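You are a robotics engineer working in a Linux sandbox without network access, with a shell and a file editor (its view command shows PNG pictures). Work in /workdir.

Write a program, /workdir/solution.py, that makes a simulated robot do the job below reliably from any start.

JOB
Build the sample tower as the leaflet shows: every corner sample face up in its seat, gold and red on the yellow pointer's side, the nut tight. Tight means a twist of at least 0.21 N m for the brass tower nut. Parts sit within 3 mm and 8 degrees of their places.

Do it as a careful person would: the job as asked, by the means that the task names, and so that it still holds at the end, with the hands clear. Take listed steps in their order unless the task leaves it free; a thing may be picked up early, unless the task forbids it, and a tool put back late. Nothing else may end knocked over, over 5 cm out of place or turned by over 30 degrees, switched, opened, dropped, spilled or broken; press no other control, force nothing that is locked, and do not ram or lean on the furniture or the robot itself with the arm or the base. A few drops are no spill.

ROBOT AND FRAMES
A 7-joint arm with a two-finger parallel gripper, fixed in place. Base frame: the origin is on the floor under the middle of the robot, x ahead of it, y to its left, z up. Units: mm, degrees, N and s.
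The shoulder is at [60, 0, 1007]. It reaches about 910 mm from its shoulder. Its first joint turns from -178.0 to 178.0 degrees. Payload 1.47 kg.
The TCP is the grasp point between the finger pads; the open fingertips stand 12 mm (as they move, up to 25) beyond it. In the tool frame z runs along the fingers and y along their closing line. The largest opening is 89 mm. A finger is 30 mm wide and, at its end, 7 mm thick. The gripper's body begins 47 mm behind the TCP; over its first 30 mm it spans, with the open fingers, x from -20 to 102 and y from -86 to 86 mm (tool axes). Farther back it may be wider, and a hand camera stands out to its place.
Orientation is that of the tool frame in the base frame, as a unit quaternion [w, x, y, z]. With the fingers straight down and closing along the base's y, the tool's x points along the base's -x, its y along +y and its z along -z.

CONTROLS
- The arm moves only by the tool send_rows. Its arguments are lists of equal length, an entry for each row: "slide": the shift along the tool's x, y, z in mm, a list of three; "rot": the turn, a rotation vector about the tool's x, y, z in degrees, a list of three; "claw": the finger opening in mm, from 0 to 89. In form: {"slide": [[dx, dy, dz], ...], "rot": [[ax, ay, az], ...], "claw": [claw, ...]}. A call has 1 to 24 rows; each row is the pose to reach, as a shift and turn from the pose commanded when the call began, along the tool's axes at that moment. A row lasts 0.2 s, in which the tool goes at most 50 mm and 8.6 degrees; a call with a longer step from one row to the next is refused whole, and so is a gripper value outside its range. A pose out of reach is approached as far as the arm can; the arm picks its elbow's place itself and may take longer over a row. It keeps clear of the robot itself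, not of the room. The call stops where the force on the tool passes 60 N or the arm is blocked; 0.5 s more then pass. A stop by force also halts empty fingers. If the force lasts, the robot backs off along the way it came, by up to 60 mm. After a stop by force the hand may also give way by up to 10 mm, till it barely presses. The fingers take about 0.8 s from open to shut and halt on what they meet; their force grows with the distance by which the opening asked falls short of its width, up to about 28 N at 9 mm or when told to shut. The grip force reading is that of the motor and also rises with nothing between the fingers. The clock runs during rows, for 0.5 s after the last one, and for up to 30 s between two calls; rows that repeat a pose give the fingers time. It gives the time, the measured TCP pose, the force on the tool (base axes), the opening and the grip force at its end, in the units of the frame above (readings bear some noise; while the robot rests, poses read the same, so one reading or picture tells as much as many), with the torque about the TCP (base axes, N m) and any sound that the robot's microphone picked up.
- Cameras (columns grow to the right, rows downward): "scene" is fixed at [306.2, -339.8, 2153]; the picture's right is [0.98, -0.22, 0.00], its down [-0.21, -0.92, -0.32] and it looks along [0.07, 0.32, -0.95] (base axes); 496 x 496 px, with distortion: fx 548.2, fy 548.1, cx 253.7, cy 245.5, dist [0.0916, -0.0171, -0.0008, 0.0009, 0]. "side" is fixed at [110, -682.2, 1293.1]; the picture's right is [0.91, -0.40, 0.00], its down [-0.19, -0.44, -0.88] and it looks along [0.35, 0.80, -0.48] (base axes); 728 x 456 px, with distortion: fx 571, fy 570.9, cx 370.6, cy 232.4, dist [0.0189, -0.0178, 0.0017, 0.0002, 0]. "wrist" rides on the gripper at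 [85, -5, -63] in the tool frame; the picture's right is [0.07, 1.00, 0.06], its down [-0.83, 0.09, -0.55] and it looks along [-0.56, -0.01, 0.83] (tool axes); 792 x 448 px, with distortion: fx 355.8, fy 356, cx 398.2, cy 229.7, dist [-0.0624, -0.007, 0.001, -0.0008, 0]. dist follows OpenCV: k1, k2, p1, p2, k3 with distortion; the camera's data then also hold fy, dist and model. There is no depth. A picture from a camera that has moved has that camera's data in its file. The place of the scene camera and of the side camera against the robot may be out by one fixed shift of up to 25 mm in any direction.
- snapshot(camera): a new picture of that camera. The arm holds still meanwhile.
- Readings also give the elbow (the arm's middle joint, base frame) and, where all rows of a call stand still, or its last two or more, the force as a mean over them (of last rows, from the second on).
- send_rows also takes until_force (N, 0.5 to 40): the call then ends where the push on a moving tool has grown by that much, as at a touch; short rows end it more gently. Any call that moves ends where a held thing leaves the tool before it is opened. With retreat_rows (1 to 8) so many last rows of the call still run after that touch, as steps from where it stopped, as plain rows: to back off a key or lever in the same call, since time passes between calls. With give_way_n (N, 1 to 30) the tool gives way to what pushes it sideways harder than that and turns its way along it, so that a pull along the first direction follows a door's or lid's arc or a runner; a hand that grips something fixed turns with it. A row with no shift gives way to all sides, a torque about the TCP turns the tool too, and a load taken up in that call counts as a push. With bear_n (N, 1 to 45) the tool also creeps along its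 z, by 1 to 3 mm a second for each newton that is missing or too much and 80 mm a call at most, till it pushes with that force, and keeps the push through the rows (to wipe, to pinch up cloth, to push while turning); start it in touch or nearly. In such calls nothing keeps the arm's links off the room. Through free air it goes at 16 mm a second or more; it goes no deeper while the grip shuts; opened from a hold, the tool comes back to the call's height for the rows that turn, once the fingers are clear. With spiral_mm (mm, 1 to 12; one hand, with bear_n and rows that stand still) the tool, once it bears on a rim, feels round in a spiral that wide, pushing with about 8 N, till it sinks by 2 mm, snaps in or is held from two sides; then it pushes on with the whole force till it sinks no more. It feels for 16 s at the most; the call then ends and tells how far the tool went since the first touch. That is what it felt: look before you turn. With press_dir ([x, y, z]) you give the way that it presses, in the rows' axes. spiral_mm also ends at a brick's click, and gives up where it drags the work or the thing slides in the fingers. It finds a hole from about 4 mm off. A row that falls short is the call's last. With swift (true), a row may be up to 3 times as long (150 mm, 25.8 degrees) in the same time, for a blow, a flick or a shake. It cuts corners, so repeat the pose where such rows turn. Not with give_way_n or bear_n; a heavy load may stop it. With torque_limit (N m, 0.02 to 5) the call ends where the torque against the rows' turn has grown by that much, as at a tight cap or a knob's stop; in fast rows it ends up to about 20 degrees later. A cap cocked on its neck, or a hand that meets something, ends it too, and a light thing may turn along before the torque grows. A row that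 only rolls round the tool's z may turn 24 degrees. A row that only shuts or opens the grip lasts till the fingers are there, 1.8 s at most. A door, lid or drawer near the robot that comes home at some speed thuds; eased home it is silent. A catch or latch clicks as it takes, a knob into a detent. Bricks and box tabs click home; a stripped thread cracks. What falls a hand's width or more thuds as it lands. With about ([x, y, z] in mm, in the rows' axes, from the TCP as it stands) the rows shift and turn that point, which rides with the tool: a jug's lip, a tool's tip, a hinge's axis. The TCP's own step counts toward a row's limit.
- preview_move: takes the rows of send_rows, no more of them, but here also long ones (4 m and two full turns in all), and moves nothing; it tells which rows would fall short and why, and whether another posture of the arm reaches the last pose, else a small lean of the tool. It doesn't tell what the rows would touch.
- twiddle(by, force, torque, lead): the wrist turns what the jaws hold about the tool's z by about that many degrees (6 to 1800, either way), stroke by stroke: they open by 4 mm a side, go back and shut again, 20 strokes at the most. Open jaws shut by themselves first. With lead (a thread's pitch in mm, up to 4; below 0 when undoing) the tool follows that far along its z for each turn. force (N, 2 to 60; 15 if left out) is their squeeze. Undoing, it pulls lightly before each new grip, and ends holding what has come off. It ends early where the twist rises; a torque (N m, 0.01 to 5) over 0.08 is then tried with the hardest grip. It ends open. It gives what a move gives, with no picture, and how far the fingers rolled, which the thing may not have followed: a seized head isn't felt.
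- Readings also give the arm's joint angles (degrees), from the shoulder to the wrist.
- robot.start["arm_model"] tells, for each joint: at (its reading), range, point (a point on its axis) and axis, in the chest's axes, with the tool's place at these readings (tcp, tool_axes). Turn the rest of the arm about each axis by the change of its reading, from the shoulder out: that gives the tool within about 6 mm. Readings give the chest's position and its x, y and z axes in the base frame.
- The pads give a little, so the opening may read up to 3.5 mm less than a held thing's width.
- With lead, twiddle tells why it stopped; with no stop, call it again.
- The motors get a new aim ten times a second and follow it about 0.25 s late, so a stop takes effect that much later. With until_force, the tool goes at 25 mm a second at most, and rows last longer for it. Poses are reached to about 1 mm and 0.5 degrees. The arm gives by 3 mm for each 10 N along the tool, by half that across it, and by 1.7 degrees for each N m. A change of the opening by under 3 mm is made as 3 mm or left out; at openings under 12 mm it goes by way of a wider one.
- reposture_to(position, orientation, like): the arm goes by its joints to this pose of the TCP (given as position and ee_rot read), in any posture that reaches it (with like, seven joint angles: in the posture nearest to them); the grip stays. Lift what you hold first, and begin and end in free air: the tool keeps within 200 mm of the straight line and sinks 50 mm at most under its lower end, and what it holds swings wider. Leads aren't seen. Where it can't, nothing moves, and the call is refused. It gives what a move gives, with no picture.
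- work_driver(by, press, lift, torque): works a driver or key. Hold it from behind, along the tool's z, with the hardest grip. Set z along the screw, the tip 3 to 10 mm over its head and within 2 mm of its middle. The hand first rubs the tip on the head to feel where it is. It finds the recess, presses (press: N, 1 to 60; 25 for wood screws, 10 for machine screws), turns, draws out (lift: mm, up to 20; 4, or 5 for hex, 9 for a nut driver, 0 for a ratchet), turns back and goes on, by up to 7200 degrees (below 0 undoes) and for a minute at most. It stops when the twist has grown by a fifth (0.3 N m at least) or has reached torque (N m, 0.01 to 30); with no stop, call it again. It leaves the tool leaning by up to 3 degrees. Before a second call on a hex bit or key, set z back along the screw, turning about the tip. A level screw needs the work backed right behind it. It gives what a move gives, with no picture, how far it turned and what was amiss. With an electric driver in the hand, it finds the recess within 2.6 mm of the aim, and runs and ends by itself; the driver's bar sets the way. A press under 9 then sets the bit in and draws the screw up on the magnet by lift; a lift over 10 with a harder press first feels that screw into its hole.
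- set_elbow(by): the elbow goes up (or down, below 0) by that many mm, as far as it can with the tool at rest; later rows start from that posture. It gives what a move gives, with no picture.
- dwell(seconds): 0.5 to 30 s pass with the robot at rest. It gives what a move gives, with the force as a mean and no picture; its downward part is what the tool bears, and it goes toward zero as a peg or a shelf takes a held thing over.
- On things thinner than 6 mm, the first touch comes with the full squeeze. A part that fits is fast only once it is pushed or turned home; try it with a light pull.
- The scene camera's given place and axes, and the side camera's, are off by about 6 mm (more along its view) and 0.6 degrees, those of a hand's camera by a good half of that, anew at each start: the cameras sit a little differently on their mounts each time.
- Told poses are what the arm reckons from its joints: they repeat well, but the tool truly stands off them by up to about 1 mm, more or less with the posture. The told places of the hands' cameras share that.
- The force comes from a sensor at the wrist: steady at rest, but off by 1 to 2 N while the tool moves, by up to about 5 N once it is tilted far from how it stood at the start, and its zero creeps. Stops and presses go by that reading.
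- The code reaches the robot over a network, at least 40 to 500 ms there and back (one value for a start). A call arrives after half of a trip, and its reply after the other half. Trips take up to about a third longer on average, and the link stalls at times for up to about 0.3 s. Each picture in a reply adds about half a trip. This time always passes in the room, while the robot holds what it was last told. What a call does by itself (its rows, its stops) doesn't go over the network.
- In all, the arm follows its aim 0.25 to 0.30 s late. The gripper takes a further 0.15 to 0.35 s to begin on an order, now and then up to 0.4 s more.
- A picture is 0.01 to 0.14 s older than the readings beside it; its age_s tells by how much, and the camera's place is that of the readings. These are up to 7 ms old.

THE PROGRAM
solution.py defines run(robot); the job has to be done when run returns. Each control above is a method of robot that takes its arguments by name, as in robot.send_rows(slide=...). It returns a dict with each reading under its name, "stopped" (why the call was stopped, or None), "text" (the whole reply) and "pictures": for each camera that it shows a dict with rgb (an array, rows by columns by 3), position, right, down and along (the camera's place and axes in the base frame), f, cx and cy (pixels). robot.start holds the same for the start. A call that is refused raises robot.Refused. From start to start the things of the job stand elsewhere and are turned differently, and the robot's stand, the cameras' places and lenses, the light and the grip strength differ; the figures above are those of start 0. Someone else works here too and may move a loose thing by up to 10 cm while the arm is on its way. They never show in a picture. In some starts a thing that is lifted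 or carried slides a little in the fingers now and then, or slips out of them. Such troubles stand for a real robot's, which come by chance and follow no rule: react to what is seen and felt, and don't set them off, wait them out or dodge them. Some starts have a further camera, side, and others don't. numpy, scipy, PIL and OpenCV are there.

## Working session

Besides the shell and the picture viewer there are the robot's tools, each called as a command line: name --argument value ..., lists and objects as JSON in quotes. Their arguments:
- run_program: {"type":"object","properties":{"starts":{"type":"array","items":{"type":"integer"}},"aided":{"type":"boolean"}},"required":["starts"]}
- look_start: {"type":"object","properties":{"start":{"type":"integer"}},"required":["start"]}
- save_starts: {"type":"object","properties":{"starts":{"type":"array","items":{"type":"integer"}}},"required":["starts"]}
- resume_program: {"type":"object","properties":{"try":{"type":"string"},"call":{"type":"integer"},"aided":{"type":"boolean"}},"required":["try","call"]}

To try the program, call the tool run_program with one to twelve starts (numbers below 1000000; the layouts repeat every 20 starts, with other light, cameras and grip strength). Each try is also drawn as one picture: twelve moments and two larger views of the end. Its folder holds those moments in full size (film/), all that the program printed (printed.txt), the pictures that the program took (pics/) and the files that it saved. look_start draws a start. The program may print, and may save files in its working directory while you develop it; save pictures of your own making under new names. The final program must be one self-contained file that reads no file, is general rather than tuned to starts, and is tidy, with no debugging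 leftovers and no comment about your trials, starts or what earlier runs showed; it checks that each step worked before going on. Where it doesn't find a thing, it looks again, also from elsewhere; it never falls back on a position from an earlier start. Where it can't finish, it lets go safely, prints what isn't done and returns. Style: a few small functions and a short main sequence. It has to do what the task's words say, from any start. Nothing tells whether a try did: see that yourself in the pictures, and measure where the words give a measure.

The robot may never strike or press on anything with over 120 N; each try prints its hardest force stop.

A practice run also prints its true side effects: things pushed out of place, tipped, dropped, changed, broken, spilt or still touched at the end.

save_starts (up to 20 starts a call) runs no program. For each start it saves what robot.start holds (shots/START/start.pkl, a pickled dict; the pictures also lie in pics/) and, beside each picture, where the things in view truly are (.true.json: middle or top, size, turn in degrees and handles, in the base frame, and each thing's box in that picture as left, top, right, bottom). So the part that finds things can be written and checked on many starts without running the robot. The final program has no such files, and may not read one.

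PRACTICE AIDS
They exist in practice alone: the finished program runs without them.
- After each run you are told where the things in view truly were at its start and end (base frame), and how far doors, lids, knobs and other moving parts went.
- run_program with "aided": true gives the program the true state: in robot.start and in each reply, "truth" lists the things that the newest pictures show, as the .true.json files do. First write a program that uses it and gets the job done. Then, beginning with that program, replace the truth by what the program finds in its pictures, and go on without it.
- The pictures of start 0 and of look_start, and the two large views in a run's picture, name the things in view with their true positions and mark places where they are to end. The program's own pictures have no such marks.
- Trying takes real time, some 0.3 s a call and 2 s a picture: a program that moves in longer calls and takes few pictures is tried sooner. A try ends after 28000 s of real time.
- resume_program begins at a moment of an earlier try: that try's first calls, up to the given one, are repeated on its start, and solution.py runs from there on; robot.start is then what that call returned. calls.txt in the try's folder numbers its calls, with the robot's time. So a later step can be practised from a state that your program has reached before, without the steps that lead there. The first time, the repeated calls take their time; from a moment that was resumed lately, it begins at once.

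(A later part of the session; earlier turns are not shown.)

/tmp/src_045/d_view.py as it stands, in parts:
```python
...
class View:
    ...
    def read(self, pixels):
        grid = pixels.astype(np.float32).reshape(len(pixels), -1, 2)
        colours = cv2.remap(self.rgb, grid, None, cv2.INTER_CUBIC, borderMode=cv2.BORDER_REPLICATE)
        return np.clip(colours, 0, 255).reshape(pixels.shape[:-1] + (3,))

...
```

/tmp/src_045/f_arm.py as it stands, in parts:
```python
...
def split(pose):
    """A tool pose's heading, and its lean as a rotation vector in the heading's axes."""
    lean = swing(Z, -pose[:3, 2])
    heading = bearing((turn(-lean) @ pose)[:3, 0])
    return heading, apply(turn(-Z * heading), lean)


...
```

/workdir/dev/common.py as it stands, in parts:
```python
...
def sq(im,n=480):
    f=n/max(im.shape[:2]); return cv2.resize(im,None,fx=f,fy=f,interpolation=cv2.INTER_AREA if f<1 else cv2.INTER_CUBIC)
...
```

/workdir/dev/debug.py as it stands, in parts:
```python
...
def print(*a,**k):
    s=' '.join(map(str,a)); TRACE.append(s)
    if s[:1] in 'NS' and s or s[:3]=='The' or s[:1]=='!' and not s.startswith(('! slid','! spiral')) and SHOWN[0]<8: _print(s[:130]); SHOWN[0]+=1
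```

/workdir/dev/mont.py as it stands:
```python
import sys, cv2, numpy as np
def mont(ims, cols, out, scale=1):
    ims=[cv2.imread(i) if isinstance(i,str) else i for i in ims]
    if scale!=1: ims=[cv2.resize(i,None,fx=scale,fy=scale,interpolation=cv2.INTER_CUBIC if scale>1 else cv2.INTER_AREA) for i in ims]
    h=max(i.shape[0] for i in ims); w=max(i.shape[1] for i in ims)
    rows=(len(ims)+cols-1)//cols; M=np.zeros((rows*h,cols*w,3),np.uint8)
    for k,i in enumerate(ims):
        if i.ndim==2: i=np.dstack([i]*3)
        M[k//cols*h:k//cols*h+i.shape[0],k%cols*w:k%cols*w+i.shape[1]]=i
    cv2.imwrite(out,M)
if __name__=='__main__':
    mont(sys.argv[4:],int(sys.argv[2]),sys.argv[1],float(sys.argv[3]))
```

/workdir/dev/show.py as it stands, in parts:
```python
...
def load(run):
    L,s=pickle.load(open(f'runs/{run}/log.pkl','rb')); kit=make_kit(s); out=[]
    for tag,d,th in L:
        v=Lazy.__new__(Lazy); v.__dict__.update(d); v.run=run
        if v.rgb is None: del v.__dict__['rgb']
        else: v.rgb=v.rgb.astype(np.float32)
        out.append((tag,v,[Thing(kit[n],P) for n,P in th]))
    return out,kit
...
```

```bash
cd /workdir && cat src/i_task.py
```

```text
# ---------------------------------------------------------------- picking up and putting down

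def pick(bench, part, grasp):
    """Takes a last look at a part from just above it, grips it and lifts it."""
    arm, (way_in, *way_out) = bench.arm, grasp.way
    room = Planner(bench, part).room(grasp.start @ grasp.hold, grasp.width + 6)
    bench.travel(shift(*way_in) @ grasp.start @ grasp.hold, min(89, grasp.width + np.clip(3 + room, 6, 14)))
    others = [thing for thing in bench.loose + bench.tower if 0 < np.linalg.norm(thing.middle - part.middle) < 150]
    view = arm.look()
    seen = refit(Thing(part.kind, grasp.start), [view], (0.8, 0.8, 0.4, 0, 0, 0.8), screens=others)
    say('  pre', six(inv(grasp.start @ grasp.hold) @ seen.pose @ grasp.hold), seen.score, 'room', room, keep('pre', [view], [seen]))  #D
    if seen.score < max(0.62 - 0.09 * bench.setbacks, 0.44) or apart(seen.pose, grasp.start)[0] > 4:
        raise Trouble(f"the {part.kind.name} is no longer where it was")
    hand = seen.pose @ grasp.hold
    reply = arm.move(hand, until_force=5)
    say('  down', reply['stopped'], six(inv(hand) @ arm.pose), arm.joints.round())  #D
    if apart(arm.pose, hand)[0] > 3:
        raise Trouble(f"the fingers met something beside the {part.kind.name}")
    arm.follow([arm.pose if reply["stopped"] else hand] * 3, 0)
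    if abs(arm.opening - grasp.width) > 4:
        raise Trouble(f"the fingers did not close on the {part.kind.name}")
    bench.loose.remove(part)
    bench.held = Thing(part.kind, inv(arm.pose) @ seen.pose)
    bench.grasp = grasp._replace(hold=inv(bench.held.pose))
    for pose in [shift(*step) @ arm.pose for step in way_out]:
        if arm.move(pose, step=13)["stopped"] or not holding(bench):
            raise Trouble(f"the {part.kind.name} was not lifted")


def holding(bench):
    return bench.held is not None and bench.arm.opening > bench.grasp.width - 5


def in_hand(bench, view):
    """Measures how the held part sits in the fingers, and returns it as it stands in the room."""
    arm, kind = bench.arm, bench.held.kind
    part = Thing(kind, arm.pose @ inv(bench.grasp.hold))
    frame = shift(*apply(arm.pose, Z * fingertip(arm.opening))) @ turn(Z * split(arm.pose)[0])
    spread = np.array((0.8, 0.6, 3, 0.7, 2, 0.7) if kind.period else (0.2, 0.6, 3, 0.3, 0.5, 0))
    seen = refit(part, [view], spread, frame)
    if seen.score < 0.65:
        wide = refit(refit(part, [view], (2, 0.6, 4, 1, 8, 1), frame), [view], spread, frame)
        seen = wide if wide.score > seen.score + 0.2 else seen
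    d = six(inv(frame) @ seen.pose @ inv(part.pose) @ frame)  #D
    say('! slid ' + kind.name if np.abs(d).max() > 2.5 else '  inhand', d, seen.score, arm.opening, keep('inhand', [view], [seen]))  #D
    if not holding(bench) or seen.score < 0.4:
        raise Trouble(f"the {kind.name} does not sit in the fingers")
    bench.held.pose = inv(arm.pose) @ seen.pose
    return seen


def lower(bench, goal, past, force=5):
    """Takes the held part straight toward a pose and a little past it, till it touches; returns the way left."""
    bench.arm.move(raised(goal, -past) @ inv(bench.held.pose), until_force=force)
    say('  lower', bool(bench.arm.reply['stopped']), six(inv(goal) @ bench.arm.pose @ bench.held.pose), bench.arm.force)  #D
    if not holding(bench):
        raise Trouble(f"the {bench.held.kind.name} slipped out")
    return (bench.arm.pose @ bench.held.pose - goal)[2, 3]


def feel_for_hole(arm, width):
    """Presses the held part down lightly and feels round till it sinks."""
    p = arm.pose  #D
    arm.follow([arm.pose] * 2, bear_n=8, spiral_mm=width, press_dir=(-arm.pose[2, :3]).tolist())
    say('! spiral', arm.reply['stopped'], (arm.pose - p)[:3, 3], arm.force)  #D


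def release(bench, gap, aside=0.0):
    """Eases the grip, opens it by a gap while the hand steps aside along the closing line, and withdraws."""
    arm = bench.arm
    hand, width = arm.pose, max(arm.opening, bench.grasp.width)
    arm.follow([hand] * 3, width)
    arm.follow([hand @ shift(y=aside)] * 4, min(89, width + gap))
    bench.held = None
    arm.move(raised(arm.pose, 15) @ shift(z=-25), step=12)


def put_down(bench, pose):
    """Sets the held part down on the table."""
    kind = bench.held.kind
    bench.travel(raised(pose, 30) @ inv(bench.held.pose))
    lower(bench, pose, 10)
    bench.loose.append(Thing(kind, bench.arm.pose @ bench.held.pose, 0.8))
    release(bench, 8)


def plan(bench, planner, part):
    """The best grasp that takes a part straight to the tower."""
    goals = places(bench, part.kind)
    drop = 40 if part.kind.form == "sample" else (above_rod(bench, goals[0], 32) - goals[0])[2, 3]
    return planner.best(planner.takes(part, goals[0], LEANS[part.kind.form]), goals, drop)


def free_poses(bench, part, rest):
    """Poses in which a part could rest so on the table, clear of all else; the handiest first."""
    kind, (attitude, period) = part.kind, rest
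    others = [thing.points for thing in bench.loose + bench.tower if thing is not part]
    standing = np.vstack(others + [bench.clutter])[::2]
    spots = bench.table.flat_spots(kind.radius, bench.tower[0].pose[2, 3])
    room = cKDTree(standing[:, :2]).query(spots[:, :2])[0]
    spots = spots[room > max(0.7 * kind.radius + 8, min(kind.radius + 30, 70))]
    reach = np.linalg.norm((spots - bench.arm.shoulder)[:, :2], axis=1)
    way = np.abs(reach - 500) + 0.3 * np.linalg.norm(spots - part.middle, axis=1)
    for spot in spots[np.argsort(way + 80 * (spots[:, 2] != bench.table.level))[:60]]:
        for angle in range(0, period or 1, 15 if kind.form == "tier" else 45):
            pose = shift(*spot) @ turn(Z * angle) @ attitude
            if clearance(pose, kind.box, standing * (1, 1, 0) + Z * spot[2]) > 7:
                yield pose


def plan_regrasp(bench, planner, part):
    """A grasp that sets a part down where, or how, it can be taken better; its cost includes the step after."""
    def onward(moved):
        cost = plan(bench, planner, moved).cost
        for attitude, _ in moved.kind.rests:
            if cost > 10 and 45 < tilt(moved.pose) - tilt(attitude) < 135:
                spot = shift(*moved.middle[:2], bench.table.level)
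                poses = [spot @ turn(Z * angle) @ attitude for angle in range(0, 360, 45)]
                turning = planner.best(planner.takes(moved, poses[0], REGRASP_LEANS), poses, 30)
                cost = min(cost, tilt(moved.pose) / 9 + turning.cost)
        return cost

    best = Grasp(np.inf)
    for rest in part.kind.rests if tilt(part.pose) > 45 else part.kind.rests[:1]:
        takes, least = planner.takes(part, rest[0], REGRASP_LEANS)[:20], tilt(rest[0]) / 9
        for tried, pose in enumerate(free_poses(bench, part, rest) if takes else ()):
            grasp = planner.best(takes, [pose], 30)
            if grasp.cost + least < best.cost:
                grasp = grasp._replace(cost=grasp.cost + onward(Thing(part.kind, pose)))
                best = min(best, grasp, key=lambda way: way.cost)
            if best.cost < takes[0].cost + least + 1.5 + 0.2 * tried:
                break
    return best


def move_tower_aside(bench, part):
    """Slides the tower clear of a part that has fallen beside it, easing its weight by the rod."""
    arm, foot, planner = bench.arm, bench.tower[0], Planner(bench)
    away, others = (foot.middle - part.middle) * (1, 1, 0), [thing.points for thing in bench.loose if thing is not part]
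    standing = cKDTree(np.vstack(others + [bench.clutter, arm.shoulder])[:, :2])
    steps = [np.r_[way, 0] for radius in range(30, 131, 20) for way in circle(radius) if way @ away[:2] > -10 * radius]
    steps = [step for step in steps if bench.table.covers(foot.points + step, bench.table.lane).all()
             and standing.query((foot.middle + step)[:2])[0] > 125]
    heights = [(thing.pose - foot.pose)[2, 3] + thing.kind.height + 2 for thing in bench.tower[1:]]
    height = max(heights + [ROD_SHOULDER * foot.kind.scale - 18])
    hands = [foot.pose @ hand_at(Z * (height + fingertip(10)), angle) for angle in range(0, 360, 90)]

    def cost(way):
        step, hand = way
        return (planner.passage(hand, 30, [30 * Z, step, step + 30 * Z]) + 2 * abs(unit(step) @ hand[:3, 0])
                + 0.1 * max(0, 190 - np.linalg.norm(away + step))
                + 0.1 * max(80, abs(arm.polar(shift(*step) @ hand)[1] - 500)))

    if not steps:
        raise Trouble(f"there is no room to take the {part.kind.name}")
    step, hand = min(itertools.product(steps, hands), key=cost)
    say('! tower aside', step, cost((step, hand)), len(steps))  #D
    bench.travel(raised(hand, 30), 30)
    if arm.move(hand, until_force=5)["stopped"]:
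        raise Trouble("the fingers met something beside the rod")
    arm.follow([hand] * 3, 0)
    arm.follow([shift(*share * step + 5 * Z) @ hand for share in np.linspace(0, 1, 20)] + [shift(*step) @ hand] * 3)
    say('  carry', (arm.pose - hand)[:3, 3], arm.force, arm.torque, arm.opening)  #D
    arm.follow([arm.pose] * 3, 30)
    arm.move(raised(arm.pose, 50))
    for thing in bench.tower:
        thing.pose = shift(*step) @ thing.pose
    bench.measure_tower()


# ---------------------------------------------------------------- building

def seat(kind, tier_pose, foot):
    """Where a sample belongs on its tier."""
    quarters = round(bearing((inv(tier_pose) @ foot.pose)[:2, 0]) / 90)
    way_out = (TIERS[kind.size][0] - 3.37 - SAMPLES[kind.size][0] / 2) * kind.scale
    return tier_pose @ turn(Z * (90 * quarters + SEAT_TURNS[kind.colour])) @ shift(way_out, way_out, PLATE * kind.scale)


def places(bench, kind):
    """The equally good poses that a part may have on the tower."""
    foot = bench.tower[0]
    if kind.form == "sample":
        return [levelled(Thing(kind, seat(kind, top_floor(bench.tower)[0].pose, foot))).pose]
    height = FOOT_TOP * kind.scale + sum(t.kind.height for t in bench.tower[1:] if t.kind.form != "sample")
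    return [foot.pose @ shift(z=height) @ turn(Z * angle) for angle in range(90, 450, kind.period or 15)]


def above_rod(bench, goal, gap):
    foot = bench.tower[0]
    return raised(goal, foot.pose[2, 3] + foot.kind.height + gap - goal[2, 3])


def aim_at_rod(bench, goal):
    """Brings the held part just over the rod's top; returns its place on the tower as seen from there."""
    bench.travel(above_rod(bench, goal, 32) @ inv(bench.held.pose))
    view = bench.arm.look()
    part = in_hand(bench, view)
    if part.kind.form != "tier":    # a tier hides the tower
        move, support = tower_move(bench.tower, [view], (0.7, 0.7, 0.3, 0, 0, 0.2), screens=[part])
        say('  rod', (move @ goal - goal)[:3, 3], support, keep('rod', [view], bench.tower[:1] + top_floor(bench.tower)))  #D
        if support < 0.45:
            raise Trouble("the tower is no longer where it was")
        goal = move @ goal
    lower(bench, above_rod(bench, goal, 4), 0)
    return goal


def thread(bench):
    """Slides the held part down the rod and lets it go at the bottom."""
    arm, kind, goal = bench.arm, bench.held.kind, aim_at_rod(bench, bench.grasp.goal)
    for _ in range(4):
        left = lower(bench, goal, 2, 6)
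        if left < 12 and (left > 2.5 or kind.form == "tier"):
            view = arm.look()
            part = in_hand(bench, view)
            left = (part.pose - goal)[2, 3]
            rod = refit(bench.tower[0], [view], (1, 1, 0.3, 0, 0, 0.2), screens=[part] + bench.tower[1:])
            say('  on rod', rod.score, keep('onrod', [view], [rod]))  #D
            if kind.form == "tier" and rod.score < 0.3:
                raise Trouble(f"the {kind.name} missed the rod")
        if left < 2.5:
            release(bench, 10)
            return
        feel_for_hole(arm, 4)
    raise Trouble(f"the {kind.name} does not go down the rod")


def lay(bench):
    """Lowers the held sample into its seat, measured anew on the way down."""
    arm, kind, (tier, *placed) = bench.arm, bench.held.kind, top_floor(bench.tower)
    bench.travel(raised(bench.grasp.goal, 40) @ inv(bench.held.pose))
    for attempt in range(4):
        view = arm.look()
        seen = refit(tier, [view], (1, 1, 0.3, 0.4, 0.4, 1), screens=[in_hand(bench, view), bench.tower[0]] + placed)
        goal = seat(kind, seen.pose, bench.tower[0]) @ shift(-0.3, -0.3)    # the inner stop has the wider chamfer
        say('  tier', six(inv(bench.grasp.goal) @ goal), seen.score, keep('tier', [view], [seen]))  #D
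        if seen.score < 0.5:
            raise Trouble("the tower is no longer where it was")
        on_fence = FENCE_TOP * kind.scale + 1 - apply(inv(bench.held.pose), Z * fingertip(arm.opening))[2]
        if attempt and lower(bench, raised(goal, np.clip(on_fence, 0, 3)), 0.7) < 1.4 + 0.6 * attempt:
            release(bench, 3.6, np.sign((goal - seen.pose)[:3, 3] @ arm.pose[:3, 1]))    # away from the next sample
            return
        lower(bench, goal, -9)
    raise Trouble(f"the {kind.name} does not go into its seat")


def start_nut(bench):
    """Presses the held nut onto the stud and turns it, till a light pull shows that the thread has caught."""
    arm = bench.arm
    goal = min(places(bench, bench.held.kind), key=lambda pose: abs(arm.polar(pose @ bench.grasp.hold)[3] - 75))
    for attempt in range(3):
        lower(bench, aim_at_rod(bench, goal), -4)
        if attempt:
            feel_for_hole(arm, 3)
        arm.follow([arm.pose @ turn(Z * max(0, 15 * k)) for k in range(-5, 13)], bear_n=5)
        hand = arm.pose
        say('  started', hand[:3, 3], arm.force, arm.joints, arm.reply['stopped'])  #D
        arm.move(raised(hand, 14), step=1.5, until_force=9)
        say('  pull', (arm.pose - hand)[:3, 3], arm.force, arm.reply['stopped'])  #D
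        if (arm.pose - hand)[2, 3] < 2.5:
            return
    raise Trouble("the nut does not catch on its thread")


def nut_grip(bench):
    """Where the TCP holds the nut once it is down, the fingertips clear of the header."""
    return apply(places(bench, bench.kit["nut"])[0], Z * (4.5 + fingertip(bench.grasp.width)))


def run_down(bench):
    """Spins the nut down its thread with a light grip, till it stops at the first stroke."""
    arm = bench.arm
    for _ in range(7):
        lead = np.clip((arm.pose[2, 3] - nut_grip(bench)[2]) / 2.5, 0.1, PITCH)    # a call makes about 2.5 turns
        reply = arm.order("twiddle", by=1800, force=8, torque=0.07, lead=float(lead))
        say('  twiddle', reply.get('fingers rolled'), reply['stopped'], arm.pose[:3, 3], arm.force)  #D
        if arm.opening < 20:
            break
        if reply["stopped"] and abs(reply["fingers rolled"]) < 60:
            return
    raise Trouble("the nut does not run down")


def twist(bench, steps, torque, push):
    """Turns the nut on in small steps while pressing the tower onto the table; tells whether it felt tight."""
    arm = bench.arm
    azimuth, _, _, heading = arm.polar(arm.pose)[:4]
    hand = hand_at(nut_grip(bench), azimuth + np.clip(wrap(heading + arm.joints[6]) - arm.joints[6], -120, 120))
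    arm.follow(arm.arc(arm.pose, raised(hand, 8)), 45)
    arm.move(hand)
    arm.follow([hand] * 4, 0)
    rows = [arm.pose @ turn(Z * max(0, 2 * k)) for k in range(-3, steps + 1)]
    reply = arm.follow(rows, bear_n=push, torque_limit=torque)
    say('  tighten', torque, push, reply['stopped'], six(inv(hand) @ arm.pose), arm.force, '%.2f' % arm.torque[2], arm.opening)  #D
    gripped = abs(arm.opening - bench.grasp.width) < 4
    felt = gripped and ("torque" in (reply["stopped"] or "") or arm.torque[2] > TIGHT + 0.035)
    arm.follow([arm.pose] * 3, 45)
    arm.move(raised(arm.pose, 15))
    return felt


def screw(bench):
    """Puts the held nut on the stud, runs it down and twists it tight, pressing harder if the tower turns along."""
    arm, kind = bench.arm, bench.held.kind
    start_nut(bench)
    bench.held, felt, turned = None, 0, 0.0
    run_down(bench)
    arm.move(raised(arm.pose, 15), 45)
    for _ in range(10):
        nut = Thing(kind, places(bench, kind)[0])
        move, _ = tower_move(bench.tower, [arm.look()], (1.5, 1.5, 0.3, 0, 0, 5), screens=[nut])
        say('  turned', six(inv(bench.tower[0].pose) @ move @ bench.tower[0].pose), _)  #D
        for thing in bench.tower:
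            thing.pose = move @ thing.pose
        turned += abs(rotvec(move)[2])
        if felt == 2 or turned > 18:
            break
        felt += twist(bench, 6 if felt or turned > 2 else 10, TIGHT + 0.09 + 0.03 * felt, min(4.5 + turned, 12))
        bench.tight = felt > 0


def install(bench, kind):
    """Takes a part to the tower, first setting it down afresh as often as that is needed."""
    for _ in range(6):
        part = bench.locate(kind)
        planner = Planner(bench, part)
        grasp = plan(bench, planner, part)
        detour = plan_regrasp(bench, planner, part) if grasp.cost > 7 else Grasp(np.inf)
        say('  plan', grasp.cost, grasp.width, detour.cost)  #D
        if grasp.cost < min(detour.cost + 4, 30):
            pick(bench, part, grasp)
            return {"sample": lay, "nut": screw}.get(kind.form, thread)(bench)
        low = part.middle[2] < bench.table.level + 30
        beside = low and np.linalg.norm(part.middle - bench.tower[0].pose[:3, 3]) < 175
        if detour.cost < (36 if beside else 50):
            say('! regrasp', kind.name, tilt(part.pose), tilt(detour.goal), detour.goal[:3, 3], detour.way[-1])  #D
            pick(bench, part, detour)
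            put_down(bench, detour.goal)
        elif beside:
            move_tower_aside(bench, part)
        else:
            break
    raise Trouble(f"there is no way to take the {kind.name}")


def back_off(bench):
    """Puts back what the hand still holds, or else notes where it was lost, and withdraws."""
    arm = bench.arm
    arm.order("dwell", seconds=1.0)
    if holding(bench):
        try:
            put_down(bench, shift(*bench.grasp.way[-1][:2]) @ bench.grasp.start)
        except Trouble:
            arm.order("dwell", seconds=1.0)
    if holding(bench):
        arm.move(raised(arm.pose, -300), until_force=4)
    if bench.held:
        below = np.r_[apply(arm.pose, bench.held.middle)[:2], bench.table.level]
        bench.held, bench.lost_at = None, [below] + [tier.middle for tier in top_floor(bench.tower)[:1]]
    arm.follow([arm.pose] * 3, min(89, arm.opening + 6))
    bench.stand_back()


def check(bench, kind, least, count=2):
    """Counts a part to the tower if it is seen in its place, with at least that share of its outline."""
    part = Thing(kind, places(bench, kind)[0])
    views = bench.measure_tower(count, [part])
    if kind.form == "sample":
        tier, *placed = top_floor(bench.tower)
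        tier.pose = refit(tier, views, (0.7, 0.7, 0.5, 1, 1, 1.5), screens=bench.tower[:1] + placed + [part]).pose
        part.pose = seat(kind, tier.pose, bench.tower[0])
        say('  tier on foot', six(inv(bench.tower[0].pose) @ tier.pose), 'colour', *[top.overlap(part, top.uncovered(placed))[0] for top in bench.tops(views, part.pose[2, 3])])  #D
    if kind.form == "nut":    # its rounded top looks a little higher than the model's
        header = bench.tower[-1]
        part.pose[2, 3] = header.pose[2, 3] + header.kind.height + 1
    seen = refit(part, views, (1.5, 1.5, 2, 2, 2, 2), screens=bench.tower)
    if kind.form == "sample" and (seen.pose - part.pose)[2, 3] < -1.5:    # it cannot lie below its seat
        seen = refit(part, views, (1.5, 1.5, 0.3, 0.3, 0.3, 2), screens=bench.tower)
    say('  CHECK', six(inv(part.pose) @ seen.pose), seen.score, least, keep('check', views[:1], [seen]))  #D
    in_place = seen.score > least and kind.alike(part.pose, seen.pose, 2.5, 4.5)
    if in_place and kind.form == "sample":
        x, y, z = apply(inv(part.pose), seen.pose[:3, 3])
        colour = max(top.overlap(part, top.uncovered(placed))[0] for top in bench.tops(views, part.pose[2, 3]))
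        in_place = colour > 0.25 and max(x, y) + z / 2 < 1.6 + 0.2 * bench.setbacks    # else it rides on the fence
    if in_place:
        bench.tower.append(seen)
    elif seen.score > least and count < 4:
        say('! second look', kind.name)  #D
        return check(bench, kind, least, 4)
    bench.lost_at = [] if in_place else bench.lost_at + [seen.middle]
    return in_place


def insist(step, *arguments):
    """Does a step, beginning it anew up to twice after a mishap."""
    for _ in range(2):
        try:
            return step(*arguments)
        except Trouble as trouble:
            print("Once more:", trouble)
            say('! again', step.__name__)  #D
    return step(*arguments)


def add(bench, kind):
    """Adds a part to the tower, trying again after a mishap."""
    for attempt in range(7):
        bench.setbacks = attempt
        try:
            install(bench, kind)
            least = 0.5
        except Trouble as trouble:
            print(f"Trouble with the {kind.name}: {trouble}")
            say('!', bench.arm.reply['t'], kind.name, ':', str(trouble)[:70], bench.arm.pose[:3, 3].round(), bench.arm.opening)  #D
            insist(back_off, bench)
            least = 0.68
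        if insist(check, bench, kind, least):
            return
        say('! not in place' * (least < .6))  #D
    raise Trouble(f"the {kind.name} could not be put in its place")


def run(robot):
    bench = Bench(robot)
    STATE['bench'] = bench  #D
    try:
        insist(bench.survey)
        insist(bench.measure_tower, 3)
        while bench.needed:
            add(bench, bench.needed[0])
        bench.stand_back()
    except Trouble as trouble:
        print("Stopped:", trouble)
        bench.arm.move(raised(bench.arm.pose, 40), min(89, bench.arm.opening + 6), until_force=10)
    undone = [kind.name for kind in bench.needed] + ["tightening the nut"] * (not bench.tight)
    print("Not done: " + ", ".join(undone) if undone else "The tower is built and the nut is tight.")
```

```bash
cd /workdir && cat src/h_bench.py
```

```text
# ---------------------------------------------------------------- the bench: what stands where

# lookouts as azimuth and radius; the sides from which to look closely as the hand's heading, lean and squint
LOOKOUTS = ((78, 500), (55, 640), (45, 440), (25, 620), (15, 420), (-5, 600), (-15, 440), (-45, 420))
SIDES = ((-60, 0, 0), (60, 0, 0), (0, 0, 0), (-110, 0, 0), (110, 0, 0),
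         (0, -15, 23), (0, -15, -23), (0, -30, 23), (0, -30, -23))
MORE_SIDES = ((-155, 0, 0), (155, 0, 0), (-85, 15, 0), (85, 15, 0), (-135, 15, 0), (135, 15, 0),
              (0, -45, 23), (0, -45, -23), (0, -60, 23), (0, -60, -23))


def top_floor(tower):
    """The top tier and what is on it."""
    tiers = [k for k, thing in enumerate(tower) if thing.kind.form == "tier"]
    return tower[tiers[-1]:] if tiers else []


def upon(point, tier):
    """Whether a point could be the middle of something that lies on this tier."""
    x, y, z = apply(inv(tier.pose), point)
    return z > PLATE + 3 and np.hypot(x, y) < TIERS["large"][0] * 1.5


def tower_move(tower, views, spread, start=np.eye(4), screens=()):
    """How the tower has moved from where it is believed to be, and how well that fits the views."""
    tower = [Thing(thing.kind, start @ thing.pose) for thing in tower]
    frame = shift(*tower[0].pose[:3, 3])
    move, support = refit_together(tower[:1] + top_floor(tower), views, spread, frame, tower + list(screens))
    return move @ start, support


class Bench:
    """The arm, the loose parts, the tower so far, and the part in the hand (posed in the tool's frame)."""

    def __init__(self, robot):
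        self.arm, self.table, self.kit = Arm(robot), None, make_kit(1.015)
        self.loose, self.doubtful, self.tower, self.lost_at = [], [], [], []
        self.held, self.grasp, self.setbacks, self.tight = None, None, 0, False
        self.clutter = self.ledge = np.zeros((0, 3))

    @property
    def needed(self):
        return [self.kit[name] for name in STEPS[len(self.tower[1:]):]]

    def obstacles(self, without=None):
        return np.vstack([thing.points for thing in self.loose + self.tower if thing is not without] + [self.ledge])

    # ---- moving about

    def route(self, goal, opening):
        """Poses that lead over a goal, clear of the parts and the rod; a held part stays low till near the tower."""
        def safe_height(pose):
            for height in np.arange(0, 300, 15) + (min(pose[2, 3], low) if self.held else pose[2, 3]):
                hand = arm.drawn_in(raised(pose, height - pose[2, 3]))
                if clearance(hand, boxes, obstacles) > 19 and clearance(hand, boxes, self.clutter) > leeway:
                    break
            return height

        arm, obstacles, boxes = self.arm, self.obstacles()[::3], hand_boxes(opening)
        if self.held:
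            boxes = np.r_[boxes, [(self.held.points.min(0), self.held.points.max(0))]]
        if self.tower and not (self.held and self.held.kind.form == "sample"):
            berth = np.mgrid[-100:101:25, -100:101:25, 15:191:25].reshape(3, -1).T * self.tower[0].kind.scale
            obstacles = np.r_[obstacles, apply(self.tower[0].pose, berth[np.hypot(*berth.T[:2]) < 105])]
        low = min(arm.pose[2, 3], goal[2, 3])
        leeway = min(15, *(clearance(pose, boxes, self.clutter) for pose in (arm.pose, goal))) - 10
        poses = [arm.pose] + arm.arc(arm.pose, goal, 0.6 if self.held else 1.0)
        heights = ndimage.maximum_filter1d([safe_height(pose) for pose in poses], 3)
        heights[[0, -1]] = np.maximum(heights[[0, -1]], (arm.pose[2, 3], goal[2, 3]))
        if self.held:
            near = [np.linalg.norm((pose - self.tower[0].pose)[:2, 3]) < 190 for pose in poses]
            heights[near] = heights[near].max(initial=0)
        heights = np.minimum(np.maximum.accumulate(heights), np.maximum.accumulate(heights[::-1])[::-1])
        if self.held: say('  route', (heights - heights[0]).round().astype(int), heights[0] - arm.pose[2, 3], leeway)  #D
        return [arm.drawn_in(raised(pose, height - pose[2, 3])) for pose, height in zip(poses, heights)]

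    def travel(self, goal, claw=None):
        """Goes over to a pose, keeping the elbow up, and comes down on it gently."""
        arm, way, obstacles = self.arm, self.route(goal, max(self.arm.opening, claw or 0)), self.obstacles()
        while way:
            count = max(1, arm.upright_for(way + [goal], obstacles))
            leg, way = way[:count], way[count:]
            rows = [row for a, b in itertools.pairwise([arm.pose] + leg) for row in line(a, b, 45)]
            stopped = arm.follow(rows, claw)["stopped"]
            if stopped or max(apart(arm.pose, leg[-1])) > ASTRAY:
                raise Trouble(f"the arm did not get where it should ({stopped})")
            if count == len(leg):
                arm.straighten()
        if max(apart(arm.pose, goal)) > 3:
            stopped = arm.follow(leg[-1:] + line(leg[-1], goal), until_force=10)["stopped"]
        if stopped or max(apart(arm.pose, goal)) > 5:
            raise Trouble(f"the arm did not come down where it should ({stopped})")

    def go_to_lookout(self, azimuth, radius):
        self.travel(hand_at(self.arm.shoulder + apply(turn(Z * azimuth), (radius, 0, 78)), azimuth, -30), 89)

    def stand_back(self):
        self.go_to_lookout(bearing(self.arm.pose[:3, 3] - self.arm.shoulder), 470)

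    # ---- looking

    def overview(self, offset=0):
        """Views of the whole table from high up."""
        views = []
        for azimuth, radius in LOOKOUTS:
            self.go_to_lookout(azimuth + offset, radius + 4 * abs(offset))
            views.append(self.arm.look())
        return views

    def viewpoints(self, point, sides, distance):
        """Free poses from which the camera faces a point, each as near to that distance as may be."""
        planner, poses = Planner(self), []
        for heading, lean, squint in sides:
            hand = hand_at((0, 0, 0), heading + bearing(point - self.arm.shoulder), lean)
            gaze = hand @ self.arm.mount @ turn(Y * squint)
            tries = (shift(*point - apply(gaze, Z * (distance + extra))) @ hand for extra in (0, 40, 80, 130))
            poses += itertools.islice((p for p in tries if planner.cost(p, 89) < 1.5 and planner.room(p, 89) > 25), 1)
        return poses

    def look_from(self, poses):
        views, poses = [], sorted(poses, key=lambda pose: self.arm.polar(pose)[3] * np.sign(self.arm.joints[6]))
        for pose in poses:
            self.travel(pose, 89)
            views.append(self.arm.look())
        return views

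    def views_of(self, point, count=2, distance=210):
        """Looks at a point from near by, and from sides as different as can be reached."""
        def hidden(pose):
            eye, ring = (pose @ self.arm.mount)[:3, 3], point + np.c_[circle(20, 8), [8] * 8]
            return np.mean(np.any([thing.hides(eye, ring) for thing in self.tower if thing.kind.size], 0))

        def merit(poses):
            rays = [(pose @ self.arm.mount)[:3, 3] - point for pose in poses]
            angle = min(np.linalg.norm(swing(*pair)) for pair in itertools.combinations(rays, 2))
            flaws = sum(0.1 * np.linalg.norm(ray) + 25 * (unit(ray)[2] > 0.97) for ray in rays)
            return min(angle, 45) - flaws - 60 * sum(map(hidden, poses))

        poses = self.viewpoints(point, SIDES, distance)
        if sum(hidden(pose) < 0.3 for pose in poses) < count:
            poses += self.viewpoints(point, MORE_SIDES, distance)
        return self.look_from(max(itertools.combinations(poses, count), key=merit, default=poses))

    def tops(self, views, level=None):
        return [TopView(view, self.table, level) for view in views]

    def survey(self):
        """Finds the table, the foot and the parts, and calibrates the camera and the kit's size on a tier."""
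        arm, views = self.arm, []
        for offset in (0, 10, -10):
            views += self.overview(offset)
            self.table = Table(views, arm.shoulder)
            tiers = find_things(self.tops(views), [self.kit[size + " tier"] for size in SIZES])
            if len(tiers) > 1:
                self.table.learn(views, tiers)
                foot = likeliest(top.foot_guess(self.kit["foot"]) for top in self.tops(views))
                if foot.score > 0.2:
                    break
        else:
            raise Trouble("the foot and the tiers were not found")
        self.loose, self.tower = tiers, [foot]
        self.clutter = self.table.clutter(self.tops(views), tiers + [foot])
        self.calibrate(min(tiers, key=lambda tier: abs(np.linalg.norm((tier.middle - arm.shoulder)[:2]) - 450)), views)
        foot, *tiers = [refit(Thing(self.kit[t.kind.name], t.pose), views, (4, 4, 4, 0, 0, 3)) for t in [foot] + tiers]
        tops = self.tops(views)
        samples = find_things(tops[::-1], [kind for kind in self.needed if kind.form == "sample"], tiers + [foot])
        parts = find_things(tops, [kind for kind in self.needed if not kind.size], samples + tiers + [foot])
        self.loose, self.tower = tiers + parts + samples, [foot]
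        self.clutter = self.table.clutter(tops, self.loose + self.tower)
        self.table.learn_mats([tiers + parts, samples], foot)
        say('found', len(self.loose), [(t.kind.name, round(float(t.score), 2)) for t in self.loose if t.score < .74], keep('survey', views, self.loose))  #D

    def calibrate(self, tier, far_views):
        views = [view for view in far_views if view.shows(tier.points).mean() > 0.7]
        poses = self.viewpoints(tier.middle, ((-120, 0, 0), (120, 0, 0), (0, -30, 20)), 250)
        poses += self.viewpoints(tier.middle, ((-90, -30, 0), (-60, 0, 0), (0, 0, -15), (60, 0, 0), (90, 20, 0)), 185)
        close = self.look_from(poses)
        error, seen, scale = self_calibrate(tier, views + close)
        say("cal", len(close), error, "%.3f" % scale, seen.score, 'f', close[0].focal[0], self.arm.mount[:3, 3], keep("cal", close, [seen]))  #D
        self.arm.mount_error[:], self.kit, self.table.level = error, make_kit(scale), seen.pose[2, 3]
        self.scale = scale  #D

    def update(self, tops, lost):
        self.loose = find_things(tops, self.needed, self.tower + self.doubtful, self.loose, lost)

    def inspect(self, point, lost=None):
        """Looks closely round a point, on the table or on the top tier, and brings the map up to date there."""
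        views, floor = self.views_of(point), top_floor(self.tower)
        if floor and upon(point, floor[0]):
            tops, kind = self.tops(views, floor[0].pose[2, 3] + PLATE), self.needed[0]
            there = [thing for thing in self.loose if coincide(thing, floor[0], 0.3)]
            found = find_things(tops, [kind], floor[1:], there, lost)
            found = [thing for thing in found if coincide(thing, floor[0], 0.3)]
            self.loose = found + [thing for thing in self.loose if thing not in there]
        else:
            tops, grid = self.tops(views), level_grid(point[:2] - 90, 60, 3.0, self.table.level - 1)
            self.update(tops, lost)
            votes = np.zeros(grid.shape[:2])
            for top in tops:
                votes += top.sample(top.uncovered(self.loose) * (0.3 - top.masks["table"]), grid)
            self.ledge = grid[ndimage.binary_opening(votes > 0, iterations=2)]    # a mat stands above the bare top
        say(' inspect', point, len(self.loose), '/', len(self.needed), keep('inspect', views, self.loose))  #D

    def measure(self, kind):
        """Looks closely at the likeliest part of this kind on the map; returns it if it is there."""
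        for _ in range(3):
            guesses = [thing for thing in self.loose if thing.kind is kind]
            if not guesses:
                break
            guess = max(guesses, key=lambda thing: thing.score - 0.001 * tilt(thing.pose))
            self.inspect(guess.middle, kind if tilt(guess.pose) > 45 else None)
            self.loose = [thing for thing in self.loose if thing is not guess]
            for thing in self.loose:
                if thing.kind is kind and np.linalg.norm(thing.middle - guess.middle) < 40:
                    say('! weak ' * bool(thing.score < .7) + kind.name, 'at', thing.pose[:3, 3], 'tilt', tilt(thing.pose), thing.score)  #D
                    return thing
            say('! not there', kind.name, guess.middle)  #D
        return None

    def search(self, kind):
        """Looks for a part where it was lost, then all over the table and round the tower; yields after each look."""
        while self.lost_at:
            point = self.lost_at.pop(0)
            if sum(thing.kind is kind and thing.score > 0.7 for thing in self.loose) < self.needed.count(kind):
                self.inspect(point, kind)
        yield
        for offset in (-5, 5):
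            for twin in [thing for thing in self.loose if thing.kind.colour == kind.colour and thing.kind is not kind]:
                yield self.inspect(twin.middle, kind)    # it may have been taken for another size
            say('! overview for', kind.name)  #D
            yield self.update(self.tops(self.overview(offset)), kind)
            for tier in top_floor(self.tower)[:1]:
                yield self.inspect(tier.middle + 6 * offset * Y, kind)
            for angle in range(0, 360, 120):
                yield self.inspect(apply(self.tower[0].pose @ turn(Z * (angle + 6 * offset)), (130, 0, 10)), kind)

    def locate(self, kind):
        """Finds a loose part of this kind; takes one that fits poorly only if there is no better."""
        self.doubtful = []
        for _ in self.search(kind):
            part = self.measure(kind)
            if part and part.score > 0.7:
                return part
            if part:
                self.loose.remove(part)
                self.doubtful.append(part)
        self.loose, self.doubtful = self.loose + self.doubtful, []
        part = self.measure(kind)
        if not part:
            raise Trouble(f"the {kind.name} was not found")
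        return part

    def measure_tower(self, count=2, newcomers=()):
        """Measures the tower, with or without these parts, searching for it if it has been moved; returns the views."""
        def best(views, spread, starts):
            moves = [tower_move(tower, views, spread, start) for tower in towers for start in starts]
            return max(moves, key=lambda move: move[1])

        towers = [self.tower + list(newcomers)] + [self.tower] * len(newcomers)
        for attempt in range(4):
            foot, top = towers[0][0].pose, towers[0][-1].pose
            views = self.views_of(apply(foot, Z * max(110, (top - foot)[2, 3])), count, 230 + 40 * attempt)
            move, support = best(views, (2, 2, 0.5 if towers[0][1:] else 2, 0, 0, 1.5), [np.eye(4)])
            supports = [best([view], (0.7, 0.7, 0.5, 0, 0, 0.3), [move])[1] for view in views]
            say('  tower', six(inv(foot) @ move @ foot), *supports, keep('tower', views, [Thing(t.kind, move @ t.pose) for t in self.tower[:1] + top_floor(towers[0])]))  #D
            if min(supports) < 0.5:
                steps = range(-100, 101, 20)
                starts = [shift(x, y) for x in steps for y in steps if np.hypot(x, y) < 115]
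                move, support = best(views[-1:], (8, 8, 0, 0, 0, 8), starts)
                say('! tower search', six(inv(foot) @ move @ foot), support)  #D
            for thing in towers[0] if support > 0.4 else ():
                thing.pose = move @ thing.pose
            if min(supports) >= 0.5:
                return views
        raise Trouble("the tower was not found")
```

```bash
cd /workdir && cat dev/common.py | head -60; cat runs/045_start910/printed.txt; python3 - <<'E'
import glob,os,json
calls=[l.split() for l in open('runs/045_start910/calls.txt')]
snaps=[c[0] for c in calls if c[-1]=='snapshot']
pics=sorted(glob.glob('runs/045_start910/pics/*_wrist.png'))[1:]
print(len(snaps),len(pics))
for s,p in zip(snaps,pics):
    j=json.load(open(p.replace('.png','.json')))
    if 55<int(s)<260: print(s,os.path.basename(p),[round(x) for x in j['position']], end=' | ')
E
```

```text
import pickle, sys, time, glob, json
sys.path.insert(0,'dev')
from mont import mont
for f in sorted(glob.glob('src/*.py')): exec(compile(open(f).read(),f,'exec'))
np.set_printoptions(precision=2,suppress=True,linewidth=170)
def sq(im,n=480):
    f=n/max(im.shape[:2]); return cv2.resize(im,None,fx=f,fy=f,interpolation=cv2.INTER_AREA if f<1 else cv2.INTER_CUBIC)
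def draw(view,items,S=3,crop=True,pad=15):
    im=cv2.resize(view.rgb[:,:,::-1].astype(np.uint8),None,fx=S,fy=S,interpolation=cv2.INTER_CUBIC); A=[np.zeros((0,2))]
    for shape,T in items:
        e=Edges(view,shape,inv(view.pose)@T,3,())
        for p,w in zip(e.pixels,e.weights):
            if w>0.05: cv2.circle(im,tuple(np.round(((p+.5)*S-.5)*16).astype(int)),14,(255,255,0) if w>.5 else (255,0,255),-1,cv2.LINE_AA,4)
        A.append(e.pixels)
    A=np.vstack(A)
    if crop and len(A):
        a=np.maximum(A.min(0)-pad,0).astype(int)*S; b=(A.max(0)+pad).astype(int)*S; im=im[a[1]:b[1],a[0]:b[0]]
    return im
def truth_of(i):
    T={}
    for f in glob.glob(f'shots/{i%20}/pics/*.true.json'):
        for t in json.load(open(f))['things']: T[(t['name'],tuple(t['centre']))]=t
    out=[]
    for t in T.values():
        n=t['name'].replace('corner ','').replace('black ','').replace('tower ','')
        P=shift(*t['centre'])@turn(Z*(t['yaw']+(180 if 'sample' in n else 270 if n=='foot' else 0)))@shift(-14.5*t['size'][2]/190 if n=='foot' else 0,0,-t['size'][2]/2)
        out.append((n,P,t['tilt']))
        if n=='foot': s=t['size'][2]/190.
    return out,s
class Fake:
    def __init__(s,i): s.start=pickle.load(open(f'shots/{i}/start.pkl','rb'))
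def start_view(i):
    r=Fake(i); a=Arm(r); return View(r.start['pictures']['wrist'],a.pose,a.opening,np.zeros(6))
def log_views(path,err=None):
    log,tr=pickle.load(open(path,'rb')); err=np.zeros(6) if err is None else err
    return [(t,View(p,h,o,err)) for t,p,h,o in log]
def crops(tops,thing,n=4,size=150,r=35):
    ims=[]
    for t in sorted(tops,key=lambda t:-t.overlap(thing,t.valid.astype(np.float32))[1]**4/np.linalg.norm(t.eye-thing.middle))[:n]:
        x,y=t.cells(thing.middle).astype(int); s=np.s_[max(y-r,0):y+r,max(x-r,0):x+r]
        if t.valid[s].size==0: continue
        b=t.stamp(thing.kind.blob,thing.pose); m=t.masks[thing.kind.colour]
        ims+=[sq((t.rgb.clip(0,255)*(0.3+0.7*t.valid[...,None]))[s][::-1,:,::-1].astype(np.uint8),size),sq((np.dstack([m,m,b])[s][::-1]*255).astype(np.uint8),size)]
    return ims+[np.zeros((size,size,3),np.uint8)]*(2*n-len(ims))
def six(T): return np.r_[T[:3,3], rotvec(T)]
def screens_of(things): return [(t.kind.shape,t.pose) for t in things]
The tower is built and the nut is tight.
161 161
56 069_wrist.png [550, -67, 1096] | 58 072_wrist.png [713, 54, 1096] | 60 074_wrist.png [544, 166, 1096] | 63 078_wrist.png [359, 528, 955] | 66 082_wrist.png [542, 474, 955] | 69 085_wrist.png [508, 390, 827] | 74 091_wrist.png [539, -55, 1006] | 81 100_wrist.png [646, -38, 1061] | 84 104_wrist.png [571, 134, 1070] | 87 107_wrist.png [658, 465, 960] | 90 111_wrist.png [704, 298, 957] | 92 113_wrist.png [654, 261, 835] | 98 120_wrist.png [538, -55, 1013] | 101 124_wrist.png [537, -56, 826] | 106 130_wrist.png [646, -39, 1060] | 109 133_wrist.png [571, 133, 1070] | 112 137_wrist.png [610, -204, 951] | 115 140_wrist.png [655, -44, 951] | 118 144_wrist.png [626, -59, 885] | 125 152_wrist.png [618, 15, 921] | 127 154_wrist.png [621, 12, 891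] | 133 161_wrist.png [645, -38, 1060] | 136 164_wrist.png [571, 133, 1071] | 139 167_wrist.png [526, -209, 952] | 142 171_wrist.png [580, -51, 952] | 147 176_wrist.png [435, -201, 884] | 153 183_wrist.png [715, -57, 922] | 155 185_wrist.png [718, -56, 888] | 161 192_wrist.png [557, -47, 1062] | 163 194_wrist.png [626, 138, 1067] | 166 197_wrist.png [372, -160, 950] | 168 200_wrist.png [420, -1, 951] | 171 203_wrist.png [384, -10, 881] | 177 210_wrist.png [590, 2, 925] | 179 212_wrist.png [594, -1, 890] | 185 218_wrist.png [626, 143, 1064] | 188 221_wrist.png [643, -40, 1060] | 191 224_wrist.png [510, -36, 951] | 193 227_wrist.png [458, -193, 951] | 196 230_wrist.png [487, -55, 883] | 202 237_wrist.png [626, 82, 922] | 204 239_wrist.png [622, 82, 894] | 210 245_wrist.png [645, -38, 1060] | 213 248_wrist.png [571, 133, 1070] | 216 251_wrist.png [546, 346, 952] | 218 254_wrist.png [438, 475, 953] | 221 257_wrist.png [486, 492, 827] | 227 263_wrist.png [640, 156, 1009] | 237 274_wrist.png [571, 132, 1070] | 239 276_wrist.png [556, -48, 1061] | 242 279_wrist.png [423, 368, 959] | 244 282_wrist.png [521, 236, 954] | 247 285_wrist.png [481, 391, 832] | 253 291_wrist.png [637, 149, 1012] | 256 294_wrist.png [637, 149, 873] | 
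```

```bash
cd /workdir && python3 - <<'E'
exec(open('dev/common.py').read())
ims=[]
def proj(j,P):
    R=np.array([j['right'],j['down'],j['along']]); p=R@(np.array(P)-j['position'])
    return j['cx']+j['f']*p[0]/p[2], j['cy']+j['f']*p[1]/p[2]
for n in (161,164,192,194,218,221,245,248,274,276):
    f=f'runs/045_start910/pics/{n}_wrist'
    j=json.load(open(f+'.json')); im=cv2.imread(f+'.png')
    u,v=map(int,proj(j,(647,64,803)))
    c=im[max(0,v-50):v+50,max(0,u-50):u+50]
    c=sq(c,300); cv2.putText(c,str(n),(5,20),0,.7,(0,255,255),2); ims.append(c)
mont(ims,5,'v/a.png')
E
```

```text
(no output)
```

View /workdir/v/a.png

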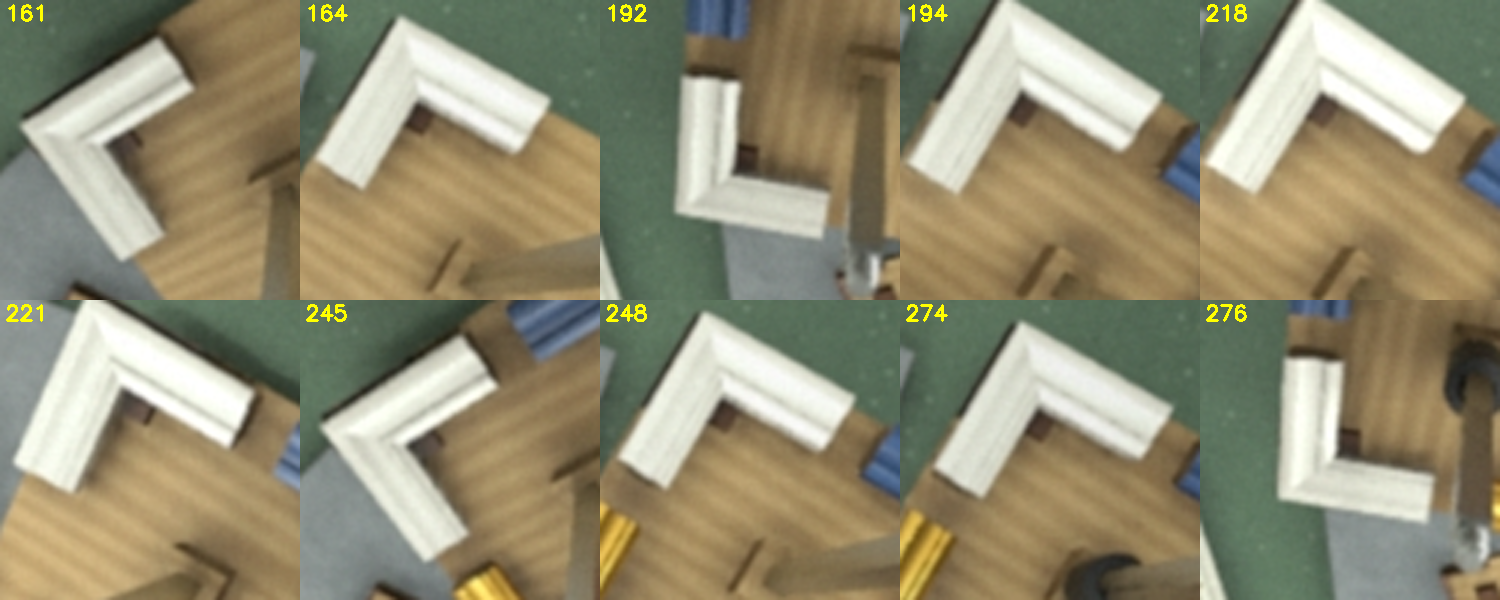

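```bash
cd /workdir && python3 - <<'E'
exec(open('dev/common.py').read())
ims=[]
def proj(j,P):
    R=np.array([j['right'],j['down'],j['along']]); p=R@(np.array(P)-j['position'])
    return j['cx']+j['f']*p[0]/p[2], j['cy']+j['f']*p[1]/p[2]
for f in sorted(glob.glob('runs/045_start910/pics/*_wrist.png')):
    n=int(f.split('/')[-1][:3])
    if n<277: continue
    f=f[:-4]
    j=json.load(open(f+'.json')); im=cv2.imread(f+'.png')
    u,v=map(int,proj(j,(647,64,803)))
    if not (40<u<750 and 30<v<400): continue
    c=im[max(0,v-50):v+50,max(0,u-50):u+50]
    c=sq(c,190); cv2.putText(c,str(n),(5,20),0,.7,(0,255,255),2); ims.append(c)
print(len(ims))
mont(ims,10,'v/a.png')
E
```

```text
55
```

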